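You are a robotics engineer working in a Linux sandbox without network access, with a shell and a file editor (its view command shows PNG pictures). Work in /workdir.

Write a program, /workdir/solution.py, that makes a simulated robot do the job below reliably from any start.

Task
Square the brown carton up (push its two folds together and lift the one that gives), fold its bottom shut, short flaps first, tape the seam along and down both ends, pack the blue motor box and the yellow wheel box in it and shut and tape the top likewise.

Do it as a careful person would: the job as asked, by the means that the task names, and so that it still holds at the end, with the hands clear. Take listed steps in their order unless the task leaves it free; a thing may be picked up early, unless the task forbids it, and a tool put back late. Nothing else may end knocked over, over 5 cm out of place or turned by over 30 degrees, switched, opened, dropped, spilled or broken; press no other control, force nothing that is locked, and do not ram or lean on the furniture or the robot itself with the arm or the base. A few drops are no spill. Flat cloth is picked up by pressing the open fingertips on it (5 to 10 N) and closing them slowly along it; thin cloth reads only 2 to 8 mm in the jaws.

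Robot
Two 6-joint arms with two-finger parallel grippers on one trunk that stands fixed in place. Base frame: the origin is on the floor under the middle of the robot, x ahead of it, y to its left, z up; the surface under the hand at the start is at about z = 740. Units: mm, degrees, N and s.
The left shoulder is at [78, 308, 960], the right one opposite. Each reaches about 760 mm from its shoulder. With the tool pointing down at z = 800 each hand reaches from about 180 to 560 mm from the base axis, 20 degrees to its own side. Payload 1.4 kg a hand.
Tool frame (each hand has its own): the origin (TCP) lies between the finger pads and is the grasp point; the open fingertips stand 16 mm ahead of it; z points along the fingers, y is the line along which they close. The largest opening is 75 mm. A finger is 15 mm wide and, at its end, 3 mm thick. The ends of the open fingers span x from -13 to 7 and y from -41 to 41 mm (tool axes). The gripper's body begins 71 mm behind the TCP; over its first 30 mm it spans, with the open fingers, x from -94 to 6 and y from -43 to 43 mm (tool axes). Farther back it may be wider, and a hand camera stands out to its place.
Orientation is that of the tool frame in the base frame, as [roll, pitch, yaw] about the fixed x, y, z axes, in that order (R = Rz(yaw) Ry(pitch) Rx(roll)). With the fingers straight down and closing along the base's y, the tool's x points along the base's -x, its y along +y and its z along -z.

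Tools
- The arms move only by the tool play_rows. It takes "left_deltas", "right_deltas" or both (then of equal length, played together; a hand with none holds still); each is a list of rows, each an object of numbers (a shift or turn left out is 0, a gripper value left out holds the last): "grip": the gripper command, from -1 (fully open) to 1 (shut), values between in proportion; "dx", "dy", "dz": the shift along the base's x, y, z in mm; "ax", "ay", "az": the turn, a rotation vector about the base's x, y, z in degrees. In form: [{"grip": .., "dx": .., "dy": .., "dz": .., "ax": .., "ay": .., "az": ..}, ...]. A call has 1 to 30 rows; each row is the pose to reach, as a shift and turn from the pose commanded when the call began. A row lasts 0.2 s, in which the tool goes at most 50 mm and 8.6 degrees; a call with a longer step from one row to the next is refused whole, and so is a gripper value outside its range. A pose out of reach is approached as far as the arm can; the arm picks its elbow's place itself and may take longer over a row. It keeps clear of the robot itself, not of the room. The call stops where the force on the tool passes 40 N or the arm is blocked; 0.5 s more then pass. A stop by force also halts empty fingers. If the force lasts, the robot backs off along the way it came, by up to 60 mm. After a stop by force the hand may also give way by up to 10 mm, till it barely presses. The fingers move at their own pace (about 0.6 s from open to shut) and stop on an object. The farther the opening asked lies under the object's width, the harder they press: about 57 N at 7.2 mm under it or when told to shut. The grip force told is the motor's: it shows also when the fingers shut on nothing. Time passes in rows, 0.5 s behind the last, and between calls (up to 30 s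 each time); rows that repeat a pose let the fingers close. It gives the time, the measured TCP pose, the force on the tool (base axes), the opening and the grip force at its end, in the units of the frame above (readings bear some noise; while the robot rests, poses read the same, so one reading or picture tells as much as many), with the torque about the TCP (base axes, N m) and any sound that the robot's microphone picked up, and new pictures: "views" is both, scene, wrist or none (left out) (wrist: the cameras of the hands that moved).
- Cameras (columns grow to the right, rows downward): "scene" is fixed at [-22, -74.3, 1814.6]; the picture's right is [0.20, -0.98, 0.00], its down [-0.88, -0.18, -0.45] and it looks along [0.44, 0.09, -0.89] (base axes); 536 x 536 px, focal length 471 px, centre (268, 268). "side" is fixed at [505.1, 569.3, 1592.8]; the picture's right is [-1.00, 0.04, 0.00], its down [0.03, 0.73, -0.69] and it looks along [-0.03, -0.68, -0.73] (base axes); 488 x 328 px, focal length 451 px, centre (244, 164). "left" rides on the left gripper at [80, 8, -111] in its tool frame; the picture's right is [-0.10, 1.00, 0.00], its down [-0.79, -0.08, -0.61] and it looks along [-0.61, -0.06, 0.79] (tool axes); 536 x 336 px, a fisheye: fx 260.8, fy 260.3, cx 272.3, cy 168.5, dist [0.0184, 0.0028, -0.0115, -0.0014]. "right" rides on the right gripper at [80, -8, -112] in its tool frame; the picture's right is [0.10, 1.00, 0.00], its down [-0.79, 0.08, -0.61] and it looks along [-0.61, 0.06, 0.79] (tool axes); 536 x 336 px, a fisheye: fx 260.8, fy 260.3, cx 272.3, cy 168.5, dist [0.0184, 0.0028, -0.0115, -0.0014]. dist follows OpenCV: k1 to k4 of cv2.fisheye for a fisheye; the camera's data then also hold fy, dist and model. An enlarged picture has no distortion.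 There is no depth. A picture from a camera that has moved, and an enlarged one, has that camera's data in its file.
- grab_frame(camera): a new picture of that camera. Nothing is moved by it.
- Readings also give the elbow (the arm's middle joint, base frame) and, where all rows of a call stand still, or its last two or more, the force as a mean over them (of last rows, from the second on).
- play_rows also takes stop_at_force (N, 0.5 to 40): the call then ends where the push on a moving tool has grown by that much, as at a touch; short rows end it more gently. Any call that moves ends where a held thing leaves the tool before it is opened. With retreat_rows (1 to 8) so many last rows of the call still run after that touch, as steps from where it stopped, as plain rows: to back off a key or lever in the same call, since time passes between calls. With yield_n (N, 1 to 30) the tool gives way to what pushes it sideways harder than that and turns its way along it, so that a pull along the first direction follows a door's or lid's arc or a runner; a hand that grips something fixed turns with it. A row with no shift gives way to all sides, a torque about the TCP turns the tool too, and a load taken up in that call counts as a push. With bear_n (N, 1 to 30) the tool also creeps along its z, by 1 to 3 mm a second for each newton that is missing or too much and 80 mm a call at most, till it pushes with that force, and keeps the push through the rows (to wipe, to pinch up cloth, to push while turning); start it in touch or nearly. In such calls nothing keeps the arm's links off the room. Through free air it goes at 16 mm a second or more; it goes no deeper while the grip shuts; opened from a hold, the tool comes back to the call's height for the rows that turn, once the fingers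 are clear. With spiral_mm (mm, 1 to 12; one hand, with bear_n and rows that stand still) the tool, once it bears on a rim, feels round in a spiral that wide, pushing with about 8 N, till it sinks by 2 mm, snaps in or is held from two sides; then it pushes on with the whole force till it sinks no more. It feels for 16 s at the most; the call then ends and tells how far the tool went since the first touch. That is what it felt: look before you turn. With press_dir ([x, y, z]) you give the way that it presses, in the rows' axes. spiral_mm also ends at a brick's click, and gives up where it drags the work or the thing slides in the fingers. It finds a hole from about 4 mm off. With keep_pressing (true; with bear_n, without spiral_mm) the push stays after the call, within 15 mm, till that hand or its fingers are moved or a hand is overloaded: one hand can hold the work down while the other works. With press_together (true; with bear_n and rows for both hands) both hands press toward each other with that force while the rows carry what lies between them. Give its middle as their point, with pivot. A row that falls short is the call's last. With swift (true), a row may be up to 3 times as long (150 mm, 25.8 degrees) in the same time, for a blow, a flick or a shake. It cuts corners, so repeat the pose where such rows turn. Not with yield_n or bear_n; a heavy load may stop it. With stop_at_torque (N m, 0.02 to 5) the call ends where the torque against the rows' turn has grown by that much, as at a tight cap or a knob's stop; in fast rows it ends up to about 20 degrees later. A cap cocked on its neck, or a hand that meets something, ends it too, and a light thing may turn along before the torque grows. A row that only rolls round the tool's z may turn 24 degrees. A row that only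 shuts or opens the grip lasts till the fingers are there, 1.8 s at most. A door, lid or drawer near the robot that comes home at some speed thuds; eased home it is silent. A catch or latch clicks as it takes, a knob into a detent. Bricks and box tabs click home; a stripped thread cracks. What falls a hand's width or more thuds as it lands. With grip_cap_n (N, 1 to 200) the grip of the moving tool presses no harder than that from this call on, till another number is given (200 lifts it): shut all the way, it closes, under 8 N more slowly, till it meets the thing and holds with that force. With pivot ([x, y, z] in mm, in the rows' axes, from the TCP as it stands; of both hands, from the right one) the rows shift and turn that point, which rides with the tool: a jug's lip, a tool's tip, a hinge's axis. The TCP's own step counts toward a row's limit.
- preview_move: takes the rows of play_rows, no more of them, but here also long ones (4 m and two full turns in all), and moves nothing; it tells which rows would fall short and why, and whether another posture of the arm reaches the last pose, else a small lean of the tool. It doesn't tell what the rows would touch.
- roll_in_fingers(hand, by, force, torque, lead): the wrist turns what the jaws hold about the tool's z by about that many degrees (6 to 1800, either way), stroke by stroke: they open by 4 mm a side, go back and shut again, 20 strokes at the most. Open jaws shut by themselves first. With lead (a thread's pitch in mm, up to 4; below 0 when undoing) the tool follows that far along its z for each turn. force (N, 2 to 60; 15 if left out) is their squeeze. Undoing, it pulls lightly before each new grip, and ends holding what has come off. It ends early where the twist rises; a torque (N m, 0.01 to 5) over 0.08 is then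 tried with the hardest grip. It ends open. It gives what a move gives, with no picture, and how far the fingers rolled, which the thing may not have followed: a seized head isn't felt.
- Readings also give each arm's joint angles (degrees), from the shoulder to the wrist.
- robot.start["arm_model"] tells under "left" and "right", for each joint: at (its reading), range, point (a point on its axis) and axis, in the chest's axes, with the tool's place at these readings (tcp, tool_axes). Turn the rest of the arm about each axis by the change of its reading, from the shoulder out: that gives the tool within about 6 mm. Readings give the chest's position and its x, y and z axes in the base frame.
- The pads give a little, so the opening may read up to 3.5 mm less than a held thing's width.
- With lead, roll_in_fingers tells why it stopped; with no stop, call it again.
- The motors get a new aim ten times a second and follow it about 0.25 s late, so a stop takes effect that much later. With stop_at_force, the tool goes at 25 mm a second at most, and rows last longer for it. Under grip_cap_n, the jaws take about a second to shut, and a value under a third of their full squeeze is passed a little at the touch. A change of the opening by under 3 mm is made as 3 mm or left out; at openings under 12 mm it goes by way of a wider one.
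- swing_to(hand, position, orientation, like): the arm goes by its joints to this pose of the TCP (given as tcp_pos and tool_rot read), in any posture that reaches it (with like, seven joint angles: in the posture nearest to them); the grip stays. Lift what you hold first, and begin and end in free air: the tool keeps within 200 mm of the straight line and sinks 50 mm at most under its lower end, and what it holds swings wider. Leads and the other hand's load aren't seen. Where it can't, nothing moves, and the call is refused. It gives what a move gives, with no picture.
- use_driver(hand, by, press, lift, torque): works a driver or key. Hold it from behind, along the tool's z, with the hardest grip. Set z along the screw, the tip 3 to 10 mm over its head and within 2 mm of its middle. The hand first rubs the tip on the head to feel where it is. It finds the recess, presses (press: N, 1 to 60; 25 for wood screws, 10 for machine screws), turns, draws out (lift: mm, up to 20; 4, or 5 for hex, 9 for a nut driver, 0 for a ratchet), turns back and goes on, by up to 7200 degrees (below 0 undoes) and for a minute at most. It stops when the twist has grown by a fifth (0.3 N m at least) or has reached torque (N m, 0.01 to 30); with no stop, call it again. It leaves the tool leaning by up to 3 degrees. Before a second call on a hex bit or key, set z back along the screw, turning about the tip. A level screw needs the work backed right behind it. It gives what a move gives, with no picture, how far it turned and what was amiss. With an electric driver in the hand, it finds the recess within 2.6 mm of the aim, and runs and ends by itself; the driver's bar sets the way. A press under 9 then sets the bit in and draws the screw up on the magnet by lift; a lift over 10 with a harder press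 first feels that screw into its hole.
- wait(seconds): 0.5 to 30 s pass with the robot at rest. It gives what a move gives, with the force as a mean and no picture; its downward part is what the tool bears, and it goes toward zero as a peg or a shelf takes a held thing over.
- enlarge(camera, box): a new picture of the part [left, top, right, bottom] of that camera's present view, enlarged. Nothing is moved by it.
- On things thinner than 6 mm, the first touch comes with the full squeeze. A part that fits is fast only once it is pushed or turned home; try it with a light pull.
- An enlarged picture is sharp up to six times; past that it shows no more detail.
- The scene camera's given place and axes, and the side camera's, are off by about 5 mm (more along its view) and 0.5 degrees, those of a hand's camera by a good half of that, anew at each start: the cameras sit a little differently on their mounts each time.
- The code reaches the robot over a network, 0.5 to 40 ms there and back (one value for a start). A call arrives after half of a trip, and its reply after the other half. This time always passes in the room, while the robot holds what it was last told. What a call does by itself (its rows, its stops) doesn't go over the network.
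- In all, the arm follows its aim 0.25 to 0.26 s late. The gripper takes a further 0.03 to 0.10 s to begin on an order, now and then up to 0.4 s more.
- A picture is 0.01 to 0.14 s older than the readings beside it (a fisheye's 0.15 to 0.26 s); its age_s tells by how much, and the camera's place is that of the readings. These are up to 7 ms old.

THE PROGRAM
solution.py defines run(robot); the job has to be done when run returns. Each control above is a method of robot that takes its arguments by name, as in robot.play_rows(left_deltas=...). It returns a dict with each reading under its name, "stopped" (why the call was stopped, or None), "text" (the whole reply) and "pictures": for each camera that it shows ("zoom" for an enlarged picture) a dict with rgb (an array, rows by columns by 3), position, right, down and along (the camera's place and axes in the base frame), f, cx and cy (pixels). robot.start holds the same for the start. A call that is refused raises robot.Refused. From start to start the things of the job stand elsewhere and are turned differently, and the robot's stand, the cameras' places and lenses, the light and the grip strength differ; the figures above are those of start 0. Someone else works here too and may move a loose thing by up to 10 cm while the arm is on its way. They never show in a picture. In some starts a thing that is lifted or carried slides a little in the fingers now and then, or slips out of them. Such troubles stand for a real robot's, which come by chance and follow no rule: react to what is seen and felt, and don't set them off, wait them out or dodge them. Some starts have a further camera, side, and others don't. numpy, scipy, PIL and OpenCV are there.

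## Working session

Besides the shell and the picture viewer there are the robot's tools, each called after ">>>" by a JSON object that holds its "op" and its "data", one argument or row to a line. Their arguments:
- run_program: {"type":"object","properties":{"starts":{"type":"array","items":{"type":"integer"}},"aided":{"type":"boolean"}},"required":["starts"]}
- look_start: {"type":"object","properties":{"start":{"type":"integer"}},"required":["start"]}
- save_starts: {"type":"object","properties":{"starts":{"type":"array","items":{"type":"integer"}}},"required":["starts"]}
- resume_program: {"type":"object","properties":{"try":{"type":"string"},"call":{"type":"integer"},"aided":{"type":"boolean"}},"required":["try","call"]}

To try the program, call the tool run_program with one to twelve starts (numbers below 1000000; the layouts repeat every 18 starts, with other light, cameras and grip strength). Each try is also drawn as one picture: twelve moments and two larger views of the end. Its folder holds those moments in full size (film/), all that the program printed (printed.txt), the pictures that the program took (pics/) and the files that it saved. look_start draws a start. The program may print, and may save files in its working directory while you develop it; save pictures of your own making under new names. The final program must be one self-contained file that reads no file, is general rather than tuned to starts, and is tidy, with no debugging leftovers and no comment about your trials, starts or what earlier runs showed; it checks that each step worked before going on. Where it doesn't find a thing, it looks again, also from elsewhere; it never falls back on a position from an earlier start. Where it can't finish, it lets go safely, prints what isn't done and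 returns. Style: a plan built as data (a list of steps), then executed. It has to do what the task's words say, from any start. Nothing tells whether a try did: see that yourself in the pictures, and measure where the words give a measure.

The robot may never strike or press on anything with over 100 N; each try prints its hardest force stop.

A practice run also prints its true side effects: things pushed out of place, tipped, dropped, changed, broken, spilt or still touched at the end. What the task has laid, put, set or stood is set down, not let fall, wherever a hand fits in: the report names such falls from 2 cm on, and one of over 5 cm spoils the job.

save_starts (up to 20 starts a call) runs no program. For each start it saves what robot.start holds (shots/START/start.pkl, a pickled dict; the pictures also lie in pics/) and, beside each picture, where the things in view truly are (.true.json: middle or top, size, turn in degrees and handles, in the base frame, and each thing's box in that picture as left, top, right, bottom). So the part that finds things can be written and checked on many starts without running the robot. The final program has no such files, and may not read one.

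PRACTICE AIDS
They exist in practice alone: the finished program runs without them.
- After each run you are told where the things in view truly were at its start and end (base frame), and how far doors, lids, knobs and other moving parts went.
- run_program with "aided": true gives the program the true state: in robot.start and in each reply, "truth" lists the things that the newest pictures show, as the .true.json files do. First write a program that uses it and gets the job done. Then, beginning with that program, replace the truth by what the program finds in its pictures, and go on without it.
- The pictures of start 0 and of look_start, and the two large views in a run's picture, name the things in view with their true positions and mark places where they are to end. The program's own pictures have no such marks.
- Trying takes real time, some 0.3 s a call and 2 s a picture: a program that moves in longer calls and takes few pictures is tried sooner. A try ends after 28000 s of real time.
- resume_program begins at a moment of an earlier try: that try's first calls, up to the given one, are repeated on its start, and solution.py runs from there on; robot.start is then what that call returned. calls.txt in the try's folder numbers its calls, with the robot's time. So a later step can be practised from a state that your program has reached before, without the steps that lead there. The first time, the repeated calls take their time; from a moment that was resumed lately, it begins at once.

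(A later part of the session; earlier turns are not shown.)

```bash
cd /workdir; cat src/40_hands* src/50_things* src/55_sight*
```

```text
# -------------------------------------------------------------------------------------------- hands

class Trouble(Exception):
    """A step did not go as it should."""


class Hands:
    """Plays joint paths as rows, and keeps the readings and the commanded poses."""

    def __init__(self, robot):
        self.robot = robot
        self.read = dict(robot.start)
        self.told = {hand: self.pose(hand) for hand in SIDE}
        self.heard = ''

    def pose(self, hand):
        return (np.array(self.read[hand + '_tcp_pos'], float),
                Rotation.from_euler('xyz', self.read[hand + '_tool_rot'], degrees=True).as_matrix())

    def place(self, hand, point):
        tcp, R = self.pose(hand)
        return tcp + R @ point

    def lag(self, hand):
        return self.pose(hand)[0] - self.told[hand][0]

    def q(self, hand):
        return joints(hand, *self.told[hand])[0]

    def width(self, hand):
        return self.read[hand + '_width']

    def note(self, reply):
        self.read.update(reply)
        self.heard += ''.join(line for line in reply['text'].split('\n') if line.startswith('heard'))

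    def wait(self, seconds):
        self.note(self.robot.wait(seconds=seconds))

    def send(self, rows, grip=None, **options):
        """Plays lists of tool poses, one pose a row."""
        for first in range(0, len(next(iter(rows.values()))), 30):
            call = {}
            for hand, poses in rows.items():
                tcp, R = self.told[hand]
                call[hand + '_deltas'] = [
                    dict(zip(('dx', 'dy', 'dz', 'ax', 'ay', 'az'), map(float, [*(p - tcp), *turn_between(R, Q)])),
                         **({} if grip is None else {'grip': float(grip)})) for p, Q in poses[first:first + 30]]
            reply = self.robot.play_rows(**call, **options)
            self.note(reply)
            if reply['stopped'] or 'out of reach' in reply['text']:
                for hand in SIDE if 'measured one' in reply['text'] else rows:
                    self.told[hand] = self.pose(hand)
                raise Trouble(reply['stopped'] or 'a pose was out of reach')
            for hand, poses in rows.items():
                self.told[hand] = poses[first:first + 30][-1]

    def follow(self, paths, pace=10, rest=0):
        """Moves the hands in step through lists of joint angles, by at most pace mm a row."""
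        goals = {hand: chain(hand, np.reshape(path, (-1, 6))) for hand, path in paths.items()}
        rows = {hand: [self.told[hand]] for hand in paths}
        for k in range(len(next(iter(goals.values())).tcp)):
            legs = {hand: (*rows[hand][-1], goal.tcp[k] - rows[hand][-1][0],
                           turn_between(rows[hand][-1][1], goal.R[k])) for hand, goal in goals.items()}
            count = math.ceil(max(max(size(shift) / pace, size(twist) / min(7, 2 + pace / 4), 1e-3)
                                  for _, _, shift, twist in legs.values()))
            for hand, (p, R, shift, twist) in legs.items():
                rows[hand] += [(p + shift * i / count, turn(twist * i / count) @ R) for i in range(1, count + 1)]
        self.send({hand: poses[1:] + poses[-1:] * rest for hand, poses in rows.items()})

    def shift(self, shifts, pace=10, rest=0):
        self.follow({hand: joints(hand, self.told[hand][0] + by, self.told[hand][1])[0]
                     for hand, by in shifts.items()}, pace, rest)

    def jaws(self, hands, width, **options):
        self.send({hand: [self.told[hand]] * 4 for hand in hands}, 1 - 2 * width / WIDEST, **options)


# ------------------------------------------------------------------------------------------- things

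HALF_LONG, HALF_WIDE, CARD, FLAP = 120.0, 85.0, 4.0, 86.0     # inside, to the hinges
WALL = 94.0                                                    # between a short wall's two hinges
RIM = {'bottom': TABLE + FLAP + CARD - 1 + WALL, 'top': TABLE + CARD + 1 + WALL}


class Placed:
    """A thing with a centre on the floor plan and a yaw, which is the way of its long axis."""

    @property
    def along(self):
        return heading(self.yaw)

    @property
    def across(self):
        return heading(self.yaw - 90)

    def at(self, along=0.0, across=0.0, height=0.0):
        return self.centre + along * self.along + across * self.across + (TABLE + height) * UP

    def parts(self):
        """The thing's shape as it is seen, as lists of points with convex outlines."""
        return [corners(solid) for solid in self.bulk()]


class Sleeve(namedtuple('Sleeve', 'centre yaw angle'), Placed):
    """The carton lying on a long wall, whose middle is the centre. Its long axis points to the left;
    the short walls stand at an angle, 2 when it is flat and 90 when it is square."""
    BREADTH = 2 * FLAP + WALL + 2 * CARD

    def corner(self, end, raised):
        """A crease: end is 1 for the left one and -1 for the right one."""
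        return self.at(end * HALF_LONG, 0, CARD) + raised * 2 * HALF_WIDE * mix(-self.along, UP, self.angle)

    def parts(self):
        if self.angle < 5:
            return [corners(block(self.at(-HALF_WIDE, 0, CARD), self.yaw, 2 * (HALF_LONG + HALF_WIDE), self.BREADTH, 8))]
        return [np.array([self.corner(end, raised) + end * CARD * self.along + (2 * raised - 1) * CARD * UP
                          + side * self.BREADTH / 2 * self.across
                          for end in (1, -1) for raised in (0, 1) for side in (1, -1)])]

    def bulk(self):
        lean, height = 2 * HALF_WIDE * cos(self.angle), 2 * HALF_WIDE * sin(self.angle) + 2 * CARD
        return [block(self.at(-lean / 2, 0, height / 2), self.yaw,
                      2 * (HALF_LONG + CARD) + abs(lean), self.BREADTH, height)]


class Carton(namedtuple('Carton', 'centre yaw end short long', defaults=(0.0, 0.0)), Placed):
    """The squared carton, standing with its bottom or top end up. Its long axis points to the left;
    short and long are the angles of the upper flaps."""

    @property
    def rim(self):
        return RIM[self.end]

    @property
    def lid(self):
        return self.centre + UP * (self.rim + 2 * CARD)

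    def hinge(self, kind, side):
        """Middle of an upper flap's hinge, and the level direction in which the flap folds."""
        if kind == 'short':
            return self.centre + side * HALF_LONG * self.along + self.rim * UP, -side * self.along
        return self.centre + side * HALF_WIDE * self.across + (self.rim + CARD) * UP, -side * self.across

    def solids(self):
        parts = []
        for kind, breadth, angle in (('short', 2 * HALF_WIDE, self.short), ('long', 2 * HALF_LONG, self.long)):
            for side in (1, -1):
                hinge, inward = self.hinge(kind, side)
                drop = hinge[2] - TABLE
                parts.append(Solid(hinge - inward * CARD / 2 - UP * drop / 2, axes(UP, inward),
                                   vec(CARD / 2, breadth / 2 + CARD, drop / 2)))
                R = axes(mix(UP, inward, angle), mix(UP, inward, angle + 90))
                parts.append(Solid(hinge + R @ vec(-CARD / 2, 0, FLAP / 2), R, vec(CARD, breadth - 6, FLAP) / 2))
        return parts

    def parts(self):
        return Placed.parts(self._replace(short=90, long=90)) + [corners(flap) for flap in self.solids()[1::2]]

    def shaft(self):
        """The open carton as a well with thick sides."""
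        height = self.rim + CARD + FLAP - TABLE
        return [block(hinge * FLAT - inward * 50 + UP * (TABLE + height / 2), bearing(inward), 100, 400, height)
                for kind in ('short', 'long') for hinge, inward in (self.hinge(kind, side) for side in (1, -1))]

    def bulk(self):
        height = self.rim + 2 * CARD + FLAP * max(cos(self.long), cos(self.short), 0) - TABLE
        return [block(self.centre + UP * (TABLE + height / 2), self.yaw,
                      2 * (HALF_LONG + CARD), 2 * (HALF_WIDE + CARD), height)]


class Box(namedtuple('Box', 'centre yaw lengths'), Placed):
    def bulk(self):
        return [block(self.centre + UP * (TABLE + self.lengths[2] / 2), self.yaw, *self.lengths)]


BOXES = {'blue motor box': (85.0, 52.0, 48.0), 'yellow wheel box': (75.0, 50.0, 40.0)}


class Grip(namedtuple('Grip', 'hand flip pitch offset twist roll', defaults=(0, 0))):
    """A hold across a box's width: the tool is pitched about the jaws' line, shifted along the box,
    and, where nothing else reaches, twisted or rolled a little."""

    @property
    def cost(self):
        return 0.004 * self.pitch ** 2 + 0.02 * self.offset ** 2 + 0.15 * self.twist ** 2 + 0.25 * self.roll ** 2

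    def pose(self, box):
        R = turn(UP * (box.yaw + self.flip + self.twist)) @ turn(vec(self.roll, 0, 0)) @ axes(-UP, vec(1, 0, 0))
        return box.at(self.offset * cos(self.flip), 0, box.lengths[2] - 10), R @ turn(vec(0, self.pitch, 0))

    def load(self, box):
        tcp, R = self.pose(box)
        return np.array([(*((box.at(s, 0, box.lengths[2] / 2) - tcp) @ R), 32) for s in (-20, 20)])


# The tape gun in its own frame: x from the handle to the head, z along the roll's axle.
GUN_HEIGHT = TABLE + 29
BOSS = TABLE + 69                                              # height of the TCP on the roll's boss
HUB, ROLLER, GUN_MASS = vec(36, 8.5, 0), vec(141.5, -50.5, 0), vec(25, 0, 0)
GUN_GRIP, GUN_TOOL = vec(-38, -17, -3), axes(mix(-UP, vec(1, 0, 0), 15), vec(1, 0, 0))
GUN_WEIGHT, GUN_WIDTH = 4.0, 22.0
GUN_PARTS = [corners(block(vec(-88, -17, -5), 0, 130, 19, 38)),
             np.vstack([HUB + 54 * heading(np.arange(0, 360, 20)) + z * UP for z in (-24, 24)])]


def in_hand(point):
    """A point of the held gun in the tool frame."""
    return (point - GUN_GRIP) @ GUN_TOOL


GUN_LOAD = np.array([(*in_hand(vec(x, y, z)), r) for x, y, z, r in (
    (-138, -17, -3, 19), (-105, -17, -3, 19), (-72, -17, -3, 19), (36, 8.5, 0, 56), (90, -25, 0, 34),
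    (141.5, -50.5, -18, 12), (141.5, -50.5, 18, 12))])


class Gun(namedtuple('Gun', 'centre yaw')):
    """The tape gun, lying on its side."""

    def place(self, point):
        return self.centre + UP * GUN_HEIGHT + point @ turn(-UP * self.yaw)

    def parts(self):
        return [self.place(part) for part in GUN_PARTS]

    def bulk(self):
        return [block(self.place(vec(*middle)), self.yaw, *lengths) for middle, lengths in (
            ((36, 8.5, -2), (104, 104, 54)), ((-88, -17, -5), (130, 24, 44)), ((115, -35, 0), (80, 56, 56)))]


class Board(namedtuple('Board', 'centre yaw'), Placed):
    """The leaflet on its stand, given by the middle of its foot."""
    LEAN = 28

    def spot(self, right, up):
        return self.at() - right[..., None] * self.along + up[..., None] * mix(UP, self.across, self.LEAN)

    def bulk(self):
        R = axes(mix(UP, self.across, self.LEAN), self.across)
        return [Solid(self.at() + R @ vec(30, 0, 152), R, vec(32, 214, 158)),
                block(self.at(0, 140, 80), self.yaw, 428, 110, 160)]


class Bench(namedtuple('Bench', 'centre yaw board'), Placed):
    """The table, whose long axis points to the left, and what stands round it."""
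    LENGTH, DEPTH = 1200.0, 600.0
    # From the table's middle, to the left and back: back wall, left wall, its shelf and brackets, cabinet.
    AROUND = (((-1500, 305, 0), (1500, 500, 2000)), ((630, -1500, 0), (900, 500, 2000)),
              ((515, -320, 1215), (700, 300, 2000)), ((580, -310, 1030), (700, 300, 1215)),
              ((-1200, -600, 0), (-790, 300, 2000)))

    def inset(self, points):
        """How far points lie behind the table's front edge."""
        return dot(points - self.centre, self.across) + self.DEPTH / 2

    def margin(self, points):
        """How far points lie from the nearest edge of the table."""
        return np.minimum(self.DEPTH / 2 - np.abs(dot(points - self.centre, self.across)),
                          self.LENGTH / 2 - np.abs(dot(points - self.centre, self.along)))

    def bulk(self):
        return self.board.bulk() + [block(self.at(*(vec(*low) + high) / 2) - TABLE * UP, self.yaw, *(vec(*high) - low))
                                    for low, high in self.AROUND]


# -------------------------------------------------------------------------------------------- sight

# Range of hues, and the strength of colour at which a paint begins.
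PAINTS = {'card': (-72, -38, 0.2), 'tape': (-71, -45, 0.58), 'gun': (-71, 15, 0.5), 'red': (-30, 15, 0.5),
          'print': (-72, -38, 0.13), 'yellow': (-105, -70, 0.3), 'blue': (100, 160, 0.28)}


def project(camera, points):
    """Pixels of points in a camera's picture."""
    x, y, z = (dot(points - camera['position'], np.asarray(camera[axis])) for axis in ('right', 'down', 'along'))
    scale = 1 / np.maximum(z, 1e-3)
    if camera.get('model') == 'fisheye':
        off = np.hypot(x, y) + 1e-9
        angle = np.minimum(np.arctan2(off, z), 1.45)
        scale = angle * np.polyval([*camera['dist'][::-1], 1], angle ** 2) / off
    return np.stack([camera['cx'] + camera['f'] * x * scale,
                     camera['cy'] + camera.get('fy', camera['f']) * y * scale], -1) - 0.5


def draw(canvas, pixels, value=1):
    """Fills the convex outline of some pixels."""
    cv2.fillConvexPoly(canvas, cv2.convexHull((np.clip(pixels, -5000, 5000) * 16).astype(np.int32)), value, shift=4)


class Picture:
    """A camera's picture as hue and strength of colour, with the convex parts that hide some of it."""

    def __init__(self, camera, screens):
        self.camera = camera
        rgb = cv2.GaussianBlur(camera['rgb'].astype(np.float32), (0, 0), 0.6)
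        light = np.log(rgb + 2)
        tint = light[..., [0, 2]] - light[..., 1:2]
        grey = (np.abs(tint).max(-1) < 0.16) & (rgb[..., 1] > 50) & (rgb.max(-1) < 250)
        if grey.any():
            tint -= np.median(tint[grey], 0)
        hidden = np.zeros(rgb.shape[:2], np.uint8)
        for part in screens:
            if dot(part - camera['position'], camera['along']).min() > 5:
                draw(hidden, project(camera, part))
        self.layers = np.dstack([tint, rgb.max(-1), (1 - hidden) * (rgb.max(-1) > 14)]).astype(np.float32)

    def sample(self, points):
        """Two tints, brightness, and whether the sight is free, for rows of points."""
        pixels = project(self.camera, points).astype(np.float32)
        return cv2.remap(self.layers, pixels[..., 0], pixels[..., 1], cv2.INTER_LINEAR)


def evidence(layers, paint):
    """1 where a paint is, -1 where it is not, and 0 where that cannot be seen."""
    low, high, least = PAINTS[paint]
    hue, bright = atan2(layers[..., 1], layers[..., 0]), layers[..., 2]
    found = np.clip((size(layers[..., :2]) / least - 0.6) / 0.8, 0, 1) * (hue > low) * (hue < high) * (bright > 22)
    return (found - (1 - found) * layers[..., 3] * (bright > 45)).astype(np.float32)


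def shifted(points, pivot, moves):
    """Points after each of some moves, which are a shift along x and y and a turn about a pivot."""
    return (points - pivot) @ turn(-moves[:, 2:] * UP) + pivot + (moves * FLAT)[:, None]


def after(thing, move):
    return thing._replace(centre=thing.centre + move * FLAT, yaw=thing.yaw + move[2])


Match = namedtuple('Match', 'thing score seen share')


class View:
    """The part of a picture around a point, as evidence for a paint. What speaks against the paint counts
    less far from it, where something unknown may be in the way."""
    PIXELS = 200

    def __init__(self, picture, centre, span, paint):
        eye, n = picture.camera['position'], self.PIXELS
        R = axes(centre - eye, picture.camera['right'])
        self.camera = dict(position=eye, right=R[:, 0], down=R[:, 1], along=R[:, 2], cx=n / 2, cy=n / 2,
                           f=n * max(size(centre - eye) / span, 0.4))
        steps = (np.arange(n) + 0.5 - n / 2) / self.camera['f']
        self.layers = picture.sample(eye + R[:, 2] + steps[None, :, None] * R[:, 0] + steps[:, None, None] * R[:, 1])
        found = evidence(self.layers, paint)
        away = cv2.distanceTransform((found < 0.5).astype(np.uint8), cv2.DIST_L2, 3)
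        self.evidence = np.where(found < 0, found * (0.35 + 0.65 * np.exp(-away / 12)), found)

    def cover(self, parts):
        canvas = np.zeros((self.PIXELS, self.PIXELS), np.uint8)
        for part in parts:
            draw(canvas, project(self.camera, part))
        return canvas

    def scores(self, parts, pivot, moves):
        """The evidence under a shape for each of some shifts and turns of it."""
        cuts = np.cumsum([len(part) for part in parts])[:-1]
        scores = []
        for pixels in project(self.camera, shifted(np.vstack(parts), pivot, moves)):
            canvas = np.zeros((self.PIXELS, self.PIXELS), np.uint8)
            for part in np.split(pixels, cuts):
                draw(canvas, part)
            scores.append(cv2.mean(self.evidence, canvas)[0] * cv2.countNonZero(canvas))
        return np.array(scores)

    def rate(self, thing):
        """How well a thing fits: the share of it that can be seen, and the share of that with its paint."""
        cover = self.cover(thing.parts()) > 0
        score, seen = self.evidence[cover].sum(), np.abs(self.evidence[cover]).sum() + 1e-6
        return Match(thing, score, seen / max(cover.sum(), 1), (1 + score / seen) / 2)

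    def fit(self, thing, spread=(12, 12, 4), starts=((0, 0, 0),), rounds=11):
        parts = thing.parts()
        return self.rate(after(thing, search(lambda moves: -self.scores(parts, thing.centre, moves), starts,
                                             vec(*spread), rounds, crowd=50)))


# The leaflet's eight drawings: from the middle of its foot to the right and up, half width, half height.
DRAWINGS = vec((-148, 200, 41, 36), (-50, 210, 44, 48), (49, 217, 40, 42), (150, 215, 46, 38),
               (-150, 73, 44, 38), (-51, 74, 45, 28), (50, 74, 45, 28), (150, 66, 45, 33))


def find_board(picture):
    """The leaflet, by the pattern of its drawings, and how well that matches."""
    board = Board(0 * UP, 90)

    def pattern(step):
        spots = np.array([(x, y) for x in np.arange(-205, 206, step) for y in np.arange(5, 300, step)])
        drawn = (np.abs(spots[:, None] - DRAWINGS[:, :2]) < DRAWINGS[:, 2:]).all(-1).any(-1)
        points, weights = board.spot(*spots.T), (drawn - drawn.mean()) / len(spots)

        def cost(moves):
            return -evidence(picture.sample(shifted(points, board.centre, moves)), 'print') @ weights
        return cost

    coarse, fine = pattern(20.5), pattern(8.2)
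    grid = np.array([[(x, y, yaw) for x in range(200, 900, 25) for y in range(-650, 651, 25)] for yaw in range(-75, 76, 7)])
    costs = np.concatenate([coarse(moves) for moves in grid])
    move = search(fine, grid.reshape(-1, 3)[np.argsort(costs)[:40]], vec(12, 12, 3), crowd=50)
    return after(board, move), -fine(move[None])[0]


def find_bench(pictures, board):
    """The table on which the leaflet stands, by the step in brightness at its front edge and its ends."""
    usual = Bench(board.at(0, -85) * FLAT, board.yaw, board)
    front, side = np.linspace(-560, 560, 57), np.linspace(-270, 230, 26)
    inner, outer = ([usual.at(s, -Bench.DEPTH / 2 - out) for s in front]
                    + [usual.at(end * (Bench.LENGTH / 2 + out), s) for end in (1, -1) for s in side] for out in (-9, 9))

    def cost(moves):
        steps = 0
        for picture, weight in pictures:
            a, b = (picture.sample(shifted(np.array(points), usual.centre, moves)) for points in (inner, outer))
            step = np.log((a[..., 2] + 5) / (b[..., 2] + 5)) + size(b[..., :2]) - size(a[..., :2])
            steps = steps + weight * (np.clip(step, -0.1, 0.4) * np.minimum(a[..., 3], b[..., 3])).sum(-1)
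        return (dot(moves * FLAT, usual.along) / 100) ** 2 + (dot(moves * FLAT, usual.across) / 50) ** 2 \
            + (moves[:, 2] / 4) ** 2 - steps

    grid = np.array([s * usual.along + t * usual.across + yaw * UP for s in range(-120, 121, 15)
                     for t in range(-75, 76, 15) for yaw in (-4, -2, 0, 2, 4)])
    return after(usual, search(cost, grid, vec(6, 6, 0.7), rounds=6, crowd=40))




def seek(picture, bench, thing, paint):
    """The best match for a thing anywhere on the table."""
    points = np.vstack(thing.parts())
    middle = (points.min(0) + points.max(0)) / 2 * FLAT
    reach = size((points - middle) * FLAT).max()
    s, t = np.meshgrid(np.arange(-660, 661, 6.0), np.arange(-360, 361, 6.0))
    table = bench.at(s[..., None], t[..., None], points[:, 2].mean() - TABLE)
    found = evidence(picture.sample(table), paint)
    blobs = cv2.GaussianBlur(np.where(found < 0, 0.2 * found, found), (0, 0), min(reach / 3, 60) / 6)
    matches = []
    for _ in range(2):
        spot = table.reshape(-1, 3)[blobs.argmax()]
        blobs[size(table - spot) < reach] = -1
        view = View(picture, spot, 3 * reach + 60, paint)
        starts = [turn(UP * yaw) @ (thing.centre - middle) + 0.3 * reach * far * heading(way) + yaw * UP
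                  for yaw in range(-180, 180, 20) for far, way in ((0, 0), (1, 0), (1, 90), (1, 180), (1, 270))]
        matches.append(view.fit(thing._replace(centre=spot * FLAT), (0.15 * reach, 0.15 * reach, 8), starts, rounds=13))
        if blobs.max() < 0.2:
            break
    return max(matches, key=lambda match: match.score)
```

>>> {"op": "run_program", "data": {
  "starts": [14,4,15,0,1,7,10,12],
  "aided": true
}}

```text
start 14: the program ran to its end; ended at 158 s after 93 calls; force stops 0; side effects: none; picture: runs/063_start14/film.png
truly, at the start (base frame, mm): brown carton middle [293.0, -173.0, 742.0], turned -135.0 degrees; blue motor box middle [461.0, -76.0, 764.0], turned 36.0 degrees; brown carton inside top [262.0, -142.0, 828.0], turned -135.0 degrees; yellow wheel box middle [556.0, 36.0, 760.0], turned 117.0 degrees; brown carton front top flap middle [360.0, -240.0, 742.0], turned to 0.0 degrees (shut 90.0, open 0.0); brown carton left top flap middle [382.0, -212.0, 749.0], turned to 0.0 degrees (shut 90.0, open 0.0); leaflet middle [445.0, -445.0, 873.0], turned -135.0 degrees; brown carton left wall middle [318.0, -148.0, 749.0], turned to 2.0 degrees (shut 90.0, open 0.0); brown carton back top flap middle [240.0, -360.0, 752.0], turned to 0.0 degrees (shut 90.0, open 0.0); brown carton back wall middle [173.0, -293.0, 752.0], turned to 178.0 degrees (shut 90.0, open 0.0); brown carton right top flap middle [212.0, -382.0, 745.0], turned to -0.0 degrees (shut 90.0, open 0.0); brown carton left bottom flap middle [255.0, -85.0, 749.0], turned to 0.0 degrees (shut 90.0, open 0.0); brown carton front bottom flap middle [227.0, -107.0, 742.0], turned to 0.0 degrees (shut 90.0, open 0.0); brown carton back bottom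 flap middle [107.0, -227.0, 752.0], turned to 0.0 degrees (shut 90.0, open 0.0); red tape gun middle [6.0, -495.0, 769.0], turned -35.0 degrees
truly, at the end (base frame, mm): brown carton middle [293.0, -173.0, 742.0], turned -135.0 degrees; blue motor box middle [461.0, -76.0, 764.0], turned 36.0 degrees; brown carton inside top [262.0, -142.0, 828.0], turned -135.0 degrees; yellow wheel box middle [556.0, 36.0, 760.0], turned 117.0 degrees; brown carton right top flap middle [212.0, -382.0, 745.0], turned to -0.0 degrees (shut 90.0, open 0.0); brown carton back top flap middle [240.0, -360.0, 752.0], turned to 0.0 degrees (shut 90.0, open 0.0); leaflet middle [445.0, -445.0, 873.0], turned -135.0 degrees; brown carton back wall middle [173.0, -293.0, 752.0], turned to 178.0 degrees (shut 90.0, open 0.0); red tape gun middle [6.0, -495.0, 769.0], turned -35.0 degrees; brown carton back bottom flap middle [107.0, -227.0, 752.0], turned to 0.0 degrees (shut 90.0, open 0.0); brown carton front top flap middle [360.0, -240.0, 742.0], turned to 0.0 degrees (shut 90.0, open 0.0); brown carton left top flap middle [382.0, -212.0, 749.0], turned to 0.0 degrees (shut 90.0, open 0.0); brown carton left wall middle [318.0, -148.0, 749.0], turned to 2.0 degrees (shut 90.0, open 0.0); brown carton front bottom flap middle [227.0, -107.0, 742.0], turned to 0.0 degrees (shut 90.0, open 0.0); brown carton left bottom flap middle [255.0, -85.0, 749.0], turned to 0.0 degrees (shut 90.0, open 0.0)
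truly, parts that move: brown carton front top flap turns from 90 (shut) to 0 (open) degrees: 0 at the start, 0 to 0 on the way, 0 at the end; brown carton left top flap turns from 90 (shut) to 0 (open) degrees: 0 at the start, 0 to 0 on the way, 0 at the end; brown carton left wall turns from 90 (shut) to 0 (open) degrees: 2 at the start, 2 to 2 on the way, 2 at the end; brown carton back top flap turns from 90 (shut) to 0 (open) degrees: 0 at the start, 0 to 0 on the way, 0 at the end; brown carton back wall turns from 90 (shut) to 0 (open) degrees: 178 at the start, 178 to 178 on the way, 178 at the end; brown carton right top flap turns from 90 (shut) to 0 (open) degrees: -0 at the start, -0 to -0 on the way, -0 at the end; brown carton left bottom flap turns from 90 (shut) to 0 (open) degrees: 0 at the start, 0 to 0 on the way, 0 at the end; brown carton front bottom flap turns from 90 (shut) to 0 (open) degrees: 0 at the start, 0 to 0 on the way, 0 at the end
board Board(centre=array([ 383., -381.,    0.]), yaw=np.float64(45.27873041912529)) 0.38102443102103406 bench (array([ 327., -300.,    0.]), np.float64(47.2771973291629))
left 264
right 41

start 4: the program ran to its end; ended at 178 s after 93 calls; force stops 0; side effects: none; picture: runs/063_start4/film.png
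truly, at the start (base frame, mm): brown carton middle [260.0, 2.0, 742.0], turned -67.0 degrees; blue motor box middle [407.0, 360.0, 764.0], turned -66.0 degrees; brown carton inside top [219.0, -15.0, 828.0], turned -67.0 degrees; yellow wheel box middle [312.0, 227.0, 760.0], turned -31.0 degrees; red tape gun middle [371.0, -413.0, 769.0], turned 11.0 degrees; brown carton right bottom flap middle [258.0, -222.0, 745.0], turned to -0.0 degrees (shut 90.0, open 0.0); brown carton back bottom flap middle [240.0, -191.0, 752.0], turned to 0.0 degrees (shut 90.0, open 0.0); brown carton left top flap middle [329.0, 70.0, 749.0], turned to 0.0 degrees (shut 90.0, open 0.0); brown carton back wall middle [327.0, -154.0, 752.0], turned to 178.0 degrees (shut 90.0, open 0.0); brown carton front top flap middle [346.0, 39.0, 742.0], turned to 0.0 degrees (shut 90.0, open 0.0); brown carton left wall middle [246.0, 34.0, 749.0], turned to 2.0 degrees (shut 90.0, open 0.0); brown carton back top flap middle [413.0, -117.0, 752.0], turned to 0.0 degrees (shut 90.0, open 0.0); brown carton left bottom flap middle [163.0, -1.0, 749.0], turned to 0.0 degrees (shut 90.0, open 0.0); brown carton front bottom flap middle [173.0, -35.0, 742.0], turned to 0.0 degrees (shut 90.0, open 0.0); leaflet middle [595.0, -90.0, 873.0], turned -88.0 degrees
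truly, at the end (base frame, mm): blue motor box middle [407.0, 360.0, 764.0], turned -66.0 degrees; brown carton inside top [219.0, -15.0, 828.0], turned -67.0 degrees; yellow wheel box middle [312.0, 227.0, 760.0], turned -31.0 degrees; red tape gun middle [371.0, -413.0, 769.0], turned 11.0 degrees; brown carton right bottom flap middle [258.0, -222.0, 745.0], turned to -0.0 degrees (shut 90.0, open 0.0); brown carton back bottom flap middle [240.0, -191.0, 752.0], turned to 0.0 degrees (shut 90.0, open 0.0); brown carton left top flap middle [329.0, 70.0, 749.0], turned to 0.0 degrees (shut 90.0, open 0.0); brown carton left wall middle [246.0, 34.0, 749.0], turned to 2.0 degrees (shut 90.0, open 0.0); brown carton front top flap middle [346.0, 39.0, 742.0], turned to 0.0 degrees (shut 90.0, open 0.0); brown carton back wall middle [327.0, -154.0, 752.0], turned to 178.0 degrees (shut 90.0, open 0.0); brown carton left bottom flap middle [163.0, -1.0, 749.0], turned to 0.0 degrees (shut 90.0, open 0.0); brown carton front bottom flap middle [173.0, -35.0, 742.0], turned to 0.0 degrees (shut 90.0, open 0.0)
truly, parts that move: brown carton right bottom flap turns from 90 (shut) to 0 (open) degrees: -0 at the start, -0 to -0 on the way, -0 at the end; brown carton back bottom flap turns from 90 (shut) to 0 (open) degrees: 0 at the start, 0 to 0 on the way, 0 at the end; brown carton left top flap turns from 90 (shut) to 0 (open) degrees: 0 at the start, 0 to 0 on the way, 0 at the end; brown carton back wall turns from 90 (shut) to 0 (open) degrees: 178 at the start, 178 to 178 on the way, 178 at the end; brown carton front top flap turns from 90 (shut) to 0 (open) degrees: 0 at the start, 0 to 0 on the way, 0 at the end; brown carton left wall turns from 90 (shut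) to 0 (open) degrees: 2 at the start, 2 to 2 on the way, 2 at the end; brown carton back top flap turns from 90 (shut) to 0 (open) degrees: 0 at the start, 0 to 0 on the way, 0 at the end; brown carton left bottom flap turns from 90 (shut) to 0 (open) degrees: 0 at the start, 0 to 0 on the way, 0 at the end
board Board(centre=array([497., -87.,   0.]), yaw=np.float64(92.78789928368064)) 0.38837148410926725 bench (array([446., -46.,   0.]), np.float64(92.19783335474708))
left 289
right 249

start 15: the program ran to its end; ended at 168 s after 95 calls; force stops 0; side effects: none; picture: runs/063_start15/film.png
truly, at the start (base frame, mm): blue motor box middle [746.0, -37.0, 764.0], turned -169.0 degrees; brown carton inside top [439.0, -106.0, 828.0], turned -135.0 degrees; yellow wheel box middle [548.0, 136.0, 760.0], turned 106.0 degrees; red tape gun middle [182.0, -460.0, 769.0], turned -35.0 degrees; brown carton right top flap middle [389.0, -346.0, 745.0], turned to -0.0 degrees (shut 90.0, open 0.0); brown carton right wall middle [325.0, -283.0, 745.0], turned to 2.0 degrees (shut 90.0, open 0.0); brown carton back top flap middle [416.0, -324.0, 752.0], turned to 0.0 degrees (shut 90.0, open 0.0); brown carton back wall middle [350.0, -258.0, 752.0], turned to 178.0 degrees (shut 90.0, open 0.0); brown carton right bottom flap middle [262.0, -219.0, 745.0], turned to -0.0 degrees (shut 90.0, open 0.0); brown carton back bottom flap middle [284.0, -192.0, 752.0], turned to 0.0 degrees (shut 90.0, open 0.0); leaflet middle [621.0, -409.0, 873.0], turned -135.0 degrees
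truly, at the end (base frame, mm): blue motor box middle [746.0, -37.0, 764.0], turned -169.0 degrees; brown carton inside top [439.0, -106.0, 828.0], turned -135.0 degrees; yellow wheel box middle [548.0, 136.0, 760.0], turned 106.0 degrees; red tape gun middle [182.0, -460.0, 769.0], turned -35.0 degrees; brown carton right top flap middle [389.0, -346.0, 745.0], turned to -0.0 degrees (shut 90.0, open 0.0); brown carton right wall middle [325.0, -283.0, 745.0], turned to 2.0 degrees (shut 90.0, open 0.0); brown carton back top flap middle [416.0, -324.0, 752.0], turned to 0.0 degrees (shut 90.0, open 0.0); brown carton back wall middle [350.0, -258.0, 752.0], turned to 178.0 degrees (shut 90.0, open 0.0); brown carton right bottom flap middle [262.0, -219.0, 745.0], turned to -0.0 degrees (shut 90.0, open 0.0); brown carton back bottom flap middle [284.0, -192.0, 752.0], turned to 0.0 degrees (shut 90.0, open 0.0); leaflet middle [621.0, -409.0, 873.0], turned -135.0 degrees
truly, parts that move: brown carton right top flap turns from 90 (shut) to 0 (open) degrees: -0 at the start, -0 to -0 on the way, -0 at the end; brown carton right wall turns from 90 (shut) to 0 (open) degrees: 2 at the start, 2 to 2 on the way, 2 at the end; brown carton back top flap turns from 90 (shut) to 0 (open) degrees: 0 at the start, 0 to 0 on the way, 0 at the end; brown carton back wall turns from 90 (shut) to 0 (open) degrees: 178 at the start, 178 to 178 on the way, 178 at the end; brown carton right bottom flap turns from 90 (shut) to 0 (open) degrees: -0 at the start, -0 to -0 on the way, -0 at the end; brown carton back bottom flap turns from 90 (shut) to 0 (open) degrees: 0 at the start, 0 to 0 on the way, 0 at the end; brown carton left bottom flap turns from 90 (shut) to 0 (open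) degrees: 0 at the start, 0 to 0 on the way, 0 at the end; brown carton front bottom flap turns from 90 (shut) to 0 (open) degrees: 0 at the start, 0 to 0 on the way, 0 at the end
board Board(centre=array([ 578., -343.,    0.]), yaw=np.float64(44.9418590375393)) 0.3754658667124514 bench (array([ 523., -239.,    0.]), np.float64(45.30877097769421))
left 317
right 279

start 0: the program ran to its end; ended at 163 s after 94 calls; force stops 0; side effects: none; picture: runs/063_start0/film.png
truly, at the start (base frame, mm): brown carton middle [511.0, -171.0, 742.0], turned -136.0 degrees; blue motor box middle [668.0, -21.0, 764.0], turned -43.0 degrees; brown carton inside top [480.0, -139.0, 828.0], turned -136.0 degrees; yellow wheel box middle [592.0, 81.0, 760.0], turned -133.0 degrees; red tape gun middle [183.0, -499.0, 769.0], turned -27.0 degrees; brown carton right wall middle [365.0, -315.0, 745.0], turned to 2.0 degrees (shut 90.0, open 0.0); brown carton right top flap middle [428.0, -379.0, 745.0], turned to -0.0 degrees (shut 90.0, open 0.0); brown carton back wall middle [390.0, -290.0, 752.0], turned to 178.0 degrees (shut 90.0, open 0.0); brown carton right bottom flap middle [302.0, -250.0, 745.0], turned to -0.0 degrees (shut 90.0, open 0.0); brown carton back top flap middle [455.0, -357.0, 752.0], turned to 0.0 degrees (shut 90.0, open 0.0); brown carton back bottom flap middle [324.0, -223.0, 752.0], turned to 0.0 degrees (shut 90.0, open 0.0)
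truly, at the end (base frame, mm): brown carton middle [511.0, -171.0, 742.0], turned -136.0 degrees; blue motor box middle [668.0, -21.0, 764.0], turned -43.0 degrees; brown carton inside top [480.0, -139.0, 828.0], turned -136.0 degrees; yellow wheel box middle [592.0, 81.0, 760.0], turned -133.0 degrees; red tape gun middle [183.0, -499.0, 769.0], turned -27.0 degrees; brown carton right wall middle [365.0, -315.0, 745.0], turned to 2.0 degrees (shut 90.0, open 0.0); brown carton right top flap middle [428.0, -379.0, 745.0], turned to -0.0 degrees (shut 90.0, open 0.0); brown carton right bottom flap middle [302.0, -250.0, 745.0], turned to -0.0 degrees (shut 90.0, open 0.0); brown carton back wall middle [390.0, -290.0, 752.0], turned to 178.0 degrees (shut 90.0, open 0.0); brown carton back top flap middle [455.0, -357.0, 752.0], turned to 0.0 degrees (shut 90.0, open 0.0); brown carton back bottom flap middle [324.0, -223.0, 752.0], turned to 0.0 degrees (shut 90.0, open 0.0)
truly, parts that move: brown carton right wall turns from 90 (shut) to 0 (open) degrees: 2 at the start, 2 to 2 on the way, 2 at the end; brown carton right top flap turns from 90 (shut) to 0 (open) degrees: -0 at the start, -0 to -0 on the way, -0 at the end; brown carton back wall turns from 90 (shut) to 0 (open) degrees: 178 at the start, 178 to 178 on the way, 178 at the end; brown carton right bottom flap turns from 90 (shut) to 0 (open) degrees: -0 at the start, -0 to -0 on the way, -0 at the end; brown carton back top flap turns from 90 (shut) to 0 (open) degrees: 0 at the start, 0 to 0 on the way, 0 at the end; brown carton back bottom flap turns from 90 (shut) to 0 (open) degrees: 0 at the start, 0 to 0 on the way, 0 at the end; brown carton left bottom flap turns from 90 (shut) to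 0 (open) degrees: 0 at the start, 0 to 0 on the way, 0 at the end; brown carton front bottom flap turns from 90 (shut) to 0 (open) degrees: 0 at the start, 0 to 0 on the way, 0 at the end
board Board(centre=array([ 593., -299.,    0.]), yaw=np.float64(48.56406203725684)) 0.38286976670590617 bench (array([ 518., -299.,    0.]), np.float64(45.74446788641855))
left 329
right 302

start 1: the program ran to its end; ended at 166 s after 93 calls; force stops 0; side effects: none; picture: runs/063_start1/film.png
truly, at the start (base frame, mm): brown carton middle [507.0, -263.0, 742.0], turned -132.0 degrees; blue motor box middle [625.0, -92.0, 764.0], turned -8.0 degrees; brown carton inside top [474.0, -233.0, 828.0], turned -132.0 degrees; yellow wheel box middle [694.0, 45.0, 760.0], turned 60.0 degrees; brown carton back bottom flap middle [324.0, -326.0, 752.0], turned to 0.0 degrees (shut 90.0, open 0.0); brown carton right bottom flap middle [303.0, -355.0, 745.0], turned to -0.0 degrees (shut 90.0, open 0.0); brown carton front bottom flap middle [438.0, -200.0, 742.0], turned to 0.0 degrees (shut 90.0, open 0.0); brown carton left bottom flap middle [464.0, -177.0, 749.0], turned to 0.0 degrees (shut 90.0, open 0.0); brown carton back wall middle [393.0, -389.0, 752.0], turned to 178.0 degrees (shut 90.0, open 0.0); brown carton left wall middle [531.0, -237.0, 749.0], turned to 2.0 degrees (shut 90.0, open 0.0); brown carton back top flap middle [463.0, -452.0, 752.0], turned to 0.0 degrees (shut 90.0, open 0.0); brown carton front top flap middle [577.0, -326.0, 742.0], turned to 0.0 degrees (shut 90.0, open 0.0); brown carton left top flap middle [597.0, -297.0, 749.0], turned to 0.0 degrees (shut 90.0, open 0.0)
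truly, at the end (base frame, mm): brown carton middle [507.0, -263.0, 742.0], turned -132.0 degrees; blue motor box middle [625.0, -92.0, 764.0], turned -8.0 degrees; brown carton inside top [474.0, -233.0, 828.0], turned -132.0 degrees; yellow wheel box middle [694.0, 45.0, 760.0], turned 60.0 degrees; brown carton right bottom flap middle [303.0, -355.0, 745.0], turned to -0.0 degrees (shut 90.0, open 0.0); brown carton right wall middle [370.0, -415.0, 745.0], turned to 2.0 degrees (shut 90.0, open 0.0); brown carton back bottom flap middle [324.0, -326.0, 752.0], turned to 0.0 degrees (shut 90.0, open 0.0); brown carton back wall middle [393.0, -389.0, 752.0], turned to 178.0 degrees (shut 90.0, open 0.0); red tape gun middle [302.0, -644.0, 769.0], turned -45.0 degrees; brown carton back top flap middle [463.0, -452.0, 752.0], turned to 0.0 degrees (shut 90.0, open 0.0); brown carton front bottom flap middle [438.0, -200.0, 742.0], turned to 0.0 degrees (shut 90.0, open 0.0); brown carton left bottom flap middle [464.0, -177.0, 749.0], turned to 0.0 degrees (shut 90.0, open 0.0); brown carton front top flap middle [577.0, -326.0, 742.0], turned to 0.0 degrees (shut 90.0, open 0.0); brown carton left wall middle [531.0, -237.0, 749.0], turned to 2.0 degrees (shut 90.0, open 0.0)
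truly, parts that move: brown carton back bottom flap turns from 90 (shut) to 0 (open) degrees: 0 at the start, 0 to 0 on the way, 0 at the end; brown carton right bottom flap turns from 90 (shut) to 0 (open) degrees: -0 at the start, -0 to -0 on the way, -0 at the end; brown carton front bottom flap turns from 90 (shut) to 0 (open) degrees: 0 at the start, 0 to 0 on the way, 0 at the end; brown carton left bottom flap turns from 90 (shut) to 0 (open) degrees: 0 at the start, 0 to 0 on the way, 0 at the end; brown carton back wall turns from 90 (shut) to 0 (open) degrees: 178 at the start, 178 to 178 on the way, 178 at the end; brown carton left wall turns from 90 (shut) to 0 (open) degrees: 2 at the start, 2 to 2 on the way, 2 at the end; brown carton back top flap turns from 90 (shut) to 0 (open) degrees: 0 at the start, 0 to 0 on the way, 0 at the end; brown carton front top flap turns from 90 (shut) to 0 (open) degrees: 0 at the start, 0 to 0 on the way, 0 at the end
board Board(centre=array([ 600., -398.,    0.]), yaw=np.float64(45.87693127993891)) 0.37383794323241915 bench (array([ 505., -387.,    0.]), np.float64(45.444835588594415))
left 209
right 270

start 7: the program ran to its end; ended at 196 s after 96 calls; force stops 0; side effects: none; picture: runs/063_start7/film.png
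truly, at the start (base frame, mm): blue motor box middle [584.0, 368.0, 764.0], turned -155.0 degrees; brown carton inside top [456.0, 68.0, 828.0], turned -86.0 degrees; yellow wheel box middle [373.0, 344.0, 760.0], turned -115.0 degrees; red tape gun middle [499.0, -362.0, 769.0], turned 10.0 degrees; brown carton right bottom flap middle [425.0, -140.0, 745.0], turned to -0.0 degrees (shut 90.0, open 0.0); brown carton back bottom flap middle [418.0, -105.0, 752.0], turned to 0.0 degrees (shut 90.0, open 0.0); brown carton back wall middle [512.0, -98.0, 752.0], turned to 178.0 degrees (shut 90.0, open 0.0)
truly, at the end (base frame, mm): blue motor box middle [584.0, 368.0, 764.0], turned -155.0 degrees; brown carton inside top [456.0, 68.0, 828.0], turned -86.0 degrees; yellow wheel box middle [373.0, 344.0, 760.0], turned -115.0 degrees; brown carton left bottom flap middle [408.0, 100.0, 749.0], turned to 0.0 degrees (shut 90.0, open 0.0); red tape gun middle [499.0, -362.0, 769.0], turned 10.0 degrees; brown carton front bottom flap middle [407.0, 65.0, 742.0], turned to 0.0 degrees (shut 90.0, open 0.0); brown carton left wall middle [498.0, 106.0, 749.0], turned to 2.0 degrees (shut 90.0, open 0.0); brown carton right bottom flap middle [425.0, -140.0, 745.0], turned to -0.0 degrees (shut 90.0, open 0.0)
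truly, parts that move: brown carton right bottom flap turns from 90 (shut) to 0 (open) degrees: -0 at the start, -0 to -0 on the way, -0 at the end; brown carton back bottom flap turns from 90 (shut) to 0 (open) degrees: 0 at the start, 0 to 0 on the way, 0 at the end; brown carton back wall turns from 90 (shut) to 0 (open) degrees: 178 at the start, 178 to 178 on the way, 178 at the end; brown carton left bottom flap turns from 90 (shut) to 0 (open) degrees: 0 at the start, 0 to 0 on the way, 0 at the end; brown carton front bottom flap turns from 90 (shut) to 0 (open) degrees: 0 at the start, 0 to 0 on the way, 0 at the end; brown carton left wall turns from 90 (shut) to 0 (open) degrees: 2 at the start, 2 to 2 on the way, 2 at the end; brown carton left top flap turns from 90 (shut) to 0 (open) degrees: 0 at the start, 0 to 0 on the way, 0 at the end; brown carton front top flap turns from 90 (shut) to 0 (open) degrees: 0 at the start, 0 to 0 on the way, 0 at the end
board Board(centre=array([643.,  -5.,   0.]), yaw=np.float64(92.8765753529964)) 0.3777137153180329 bench (array([583.,   0.,   0.]), np.float64(89.71058175970367))
left 451
right 505

start 10: the program ran to its end; ended at 170 s after 94 calls; force stops 0; side effects: none; picture: runs/063_start10/film.png
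truly, at the start (base frame, mm): brown carton middle [329.0, -138.0, 742.0], turned -135.0 degrees; blue motor box middle [629.0, -71.0, 764.0], turned -54.0 degrees; brown carton inside top [297.0, -106.0, 828.0], turned -135.0 degrees; yellow wheel box middle [393.0, 88.0, 760.0], turned 136.0 degrees; brown carton back top flap middle [275.0, -324.0, 752.0], turned to 0.0 degrees (shut 90.0, open 0.0); leaflet middle [480.0, -409.0, 873.0], turned -135.0 degrees; brown carton back wall middle [209.0, -258.0, 752.0], turned to 178.0 degrees (shut 90.0, open 0.0); brown carton front top flap middle [395.0, -204.0, 742.0], turned to 0.0 degrees (shut 90.0, open 0.0); brown carton left top flap middle [417.0, -177.0, 749.0], turned to 0.0 degrees (shut 90.0, open 0.0); brown carton left wall middle [354.0, -113.0, 749.0], turned to 2.0 degrees (shut 90.0, open 0.0); brown carton back bottom flap middle [142.0, -192.0, 752.0], turned to 0.0 degrees (shut 90.0, open 0.0); brown carton front bottom flap middle [262.0, -72.0, 742.0], turned to 0.0 degrees (shut 90.0, open 0.0); brown carton left bottom flap middle [290.0, -49.0, 749.0], turned to 0.0 degrees (shut 90.0, open 0.0); red tape gun middle [41.0, -460.0, 769.0], turned -35.0 degrees
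truly, at the end (base frame, mm): brown carton middle [329.0, -138.0, 742.0], turned -135.0 degrees; blue motor box middle [629.0, -71.0, 764.0], turned -54.0 degrees; brown carton inside top [297.0, -106.0, 828.0], turned -135.0 degrees; yellow wheel box middle [393.0, 88.0, 760.0], turned 136.0 degrees; brown carton right top flap middle [247.0, -346.0, 745.0], turned to -0.0 degrees (shut 90.0, open 0.0); red tape gun middle [41.0, -460.0, 769.0], turned -35.0 degrees; brown carton back top flap middle [275.0, -324.0, 752.0], turned to 0.0 degrees (shut 90.0, open 0.0); leaflet middle [480.0, -409.0, 873.0], turned -135.0 degrees; brown carton back wall middle [209.0, -258.0, 752.0], turned to 178.0 degrees (shut 90.0, open 0.0); brown carton back bottom flap middle [142.0, -192.0, 752.0], turned to 0.0 degrees (shut 90.0, open 0.0); brown carton front top flap middle [395.0, -204.0, 742.0], turned to 0.0 degrees (shut 90.0, open 0.0); brown carton left top flap middle [417.0, -177.0, 749.0], turned to 0.0 degrees (shut 90.0, open 0.0); brown carton left wall middle [354.0, -113.0, 749.0], turned to 2.0 degrees (shut 90.0, open 0.0); brown carton left bottom flap middle [290.0, -49.0, 749.0], turned to 0.0 degrees (shut 90.0, open 0.0)
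truly, parts that move: brown carton back top flap turns from 90 (shut) to 0 (open) degrees: 0 at the start, 0 to 0 on the way, 0 at the end; brown carton back wall turns from 90 (shut) to 0 (open) degrees: 178 at the start, 178 to 178 on the way, 178 at the end; brown carton front top flap turns from 90 (shut) to 0 (open) degrees: 0 at the start, 0 to 0 on the way, 0 at the end; brown carton left top flap turns from 90 (shut) to 0 (open) degrees: 0 at the start, 0 to 0 on the way, 0 at the end; brown carton left wall turns from 90 (shut) to 0 (open) degrees: 2 at the start, 2 to 2 on the way, 2 at the end; brown carton back bottom flap turns from 90 (shut) to 0 (open) degrees: 0 at the start, 0 to 0 on the way, 0 at the end; brown carton front bottom flap turns from 90 (shut) to 0 (open) degrees: 0 at the start, 0 to 0 on the way, 0 at the end; brown carton left bottom flap turns from 90 (shut) to 0 (open) degrees: 0 at the start, 0 to 0 on the way, 0 at the end
board Board(centre=array([ 401., -335.,    0.]), yaw=np.float64(45.00690886345825)) 0.3889656124808126 bench (array([ 349., -267.,    0.]), np.float64(47.21733577959035))
left 300
right 42

start 12: the program ran to its end; ended at 159 s after 93 calls; force stops 0; side effects: none; picture: runs/063_start12/film.png
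truly, at the start (base frame, mm): brown carton middle [329.0, -138.0, 742.0], turned -135.0 degrees; blue motor box middle [595.0, 54.0, 764.0], turned -35.0 degrees; brown carton inside top [297.0, -106.0, 828.0], turned -135.0 degrees; yellow wheel box middle [549.0, -30.0, 760.0], turned -58.0 degrees; leaflet middle [480.0, -409.0, 873.0], turned -135.0 degrees; brown carton front top flap middle [395.0, -204.0, 742.0], turned to 0.0 degrees (shut 90.0, open 0.0); brown carton back top flap middle [275.0, -324.0, 752.0], turned to 0.0 degrees (shut 90.0, open 0.0); brown carton left top flap middle [417.0, -177.0, 749.0], turned to 0.0 degrees (shut 90.0, open 0.0); brown carton back wall middle [209.0, -258.0, 752.0], turned to 178.0 degrees (shut 90.0, open 0.0); brown carton left wall middle [354.0, -113.0, 749.0], turned to 2.0 degrees (shut 90.0, open 0.0); brown carton front bottom flap middle [262.0, -72.0, 742.0], turned to 0.0 degrees (shut 90.0, open 0.0); brown carton left bottom flap middle [290.0, -49.0, 749.0], turned to 0.0 degrees (shut 90.0, open 0.0); brown carton back bottom flap middle [142.0, -192.0, 752.0], turned to 0.0 degrees (shut 90.0, open 0.0); red tape gun middle [41.0, -460.0, 769.0], turned -35.0 degrees
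truly, at the end (base frame, mm): brown carton middle [329.0, -138.0, 742.0], turned -135.0 degrees; blue motor box middle [595.0, 54.0, 764.0], turned -35.0 degrees; brown carton inside top [297.0, -106.0, 828.0], turned -135.0 degrees; yellow wheel box middle [549.0, -30.0, 760.0], turned -58.0 degrees; brown carton right top flap middle [247.0, -346.0, 745.0], turned to -0.0 degrees (shut 90.0, open 0.0); red tape gun middle [41.0, -460.0, 769.0], turned -35.0 degrees; brown carton back top flap middle [275.0, -324.0, 752.0], turned to 0.0 degrees (shut 90.0, open 0.0); leaflet middle [480.0, -409.0, 873.0], turned -135.0 degrees; brown carton back wall middle [209.0, -258.0, 752.0], turned to 178.0 degrees (shut 90.0, open 0.0); brown carton back bottom flap middle [142.0, -192.0, 752.0], turned to 0.0 degrees (shut 90.0, open 0.0); brown carton front top flap middle [395.0, -204.0, 742.0], turned to 0.0 degrees (shut 90.0, open 0.0); brown carton left top flap middle [417.0, -177.0, 749.0], turned to 0.0 degrees (shut 90.0, open 0.0); brown carton left bottom flap middle [290.0, -49.0, 749.0], turned to 0.0 degrees (shut 90.0, open 0.0); brown carton left wall middle [354.0, -113.0, 749.0], turned to 2.0 degrees (shut 90.0, open 0.0)
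truly, parts that move: brown carton front top flap turns from 90 (shut) to 0 (open) degrees: 0 at the start, 0 to 0 on the way, 0 at the end; brown carton back top flap turns from 90 (shut) to 0 (open) degrees: 0 at the start, 0 to 0 on the way, 0 at the end; brown carton left top flap turns from 90 (shut) to 0 (open) degrees: 0 at the start, 0 to 0 on the way, 0 at the end; brown carton back wall turns from 90 (shut) to 0 (open) degrees: 178 at the start, 178 to 178 on the way, 178 at the end; brown carton left wall turns from 90 (shut) to 0 (open) degrees: 2 at the start, 2 to 2 on the way, 2 at the end; brown carton front bottom flap turns from 90 (shut) to 0 (open) degrees: 0 at the start, 0 to 0 on the way, 0 at the end; brown carton left bottom flap turns from 90 (shut) to 0 (open) degrees: 0 at the start, 0 to 0 on the way, 0 at the end; brown carton back bottom flap turns from 90 (shut) to 0 (open) degrees: 0 at the start, 0 to 0 on the way, 0 at the end
board Board(centre=array([ 410., -347.,    0.]), yaw=np.float64(45.05313452658418)) 0.36330812209431274 bench (array([ 335., -284.,    0.]), np.float64(45.008837753336884))
left 297
right 45
```

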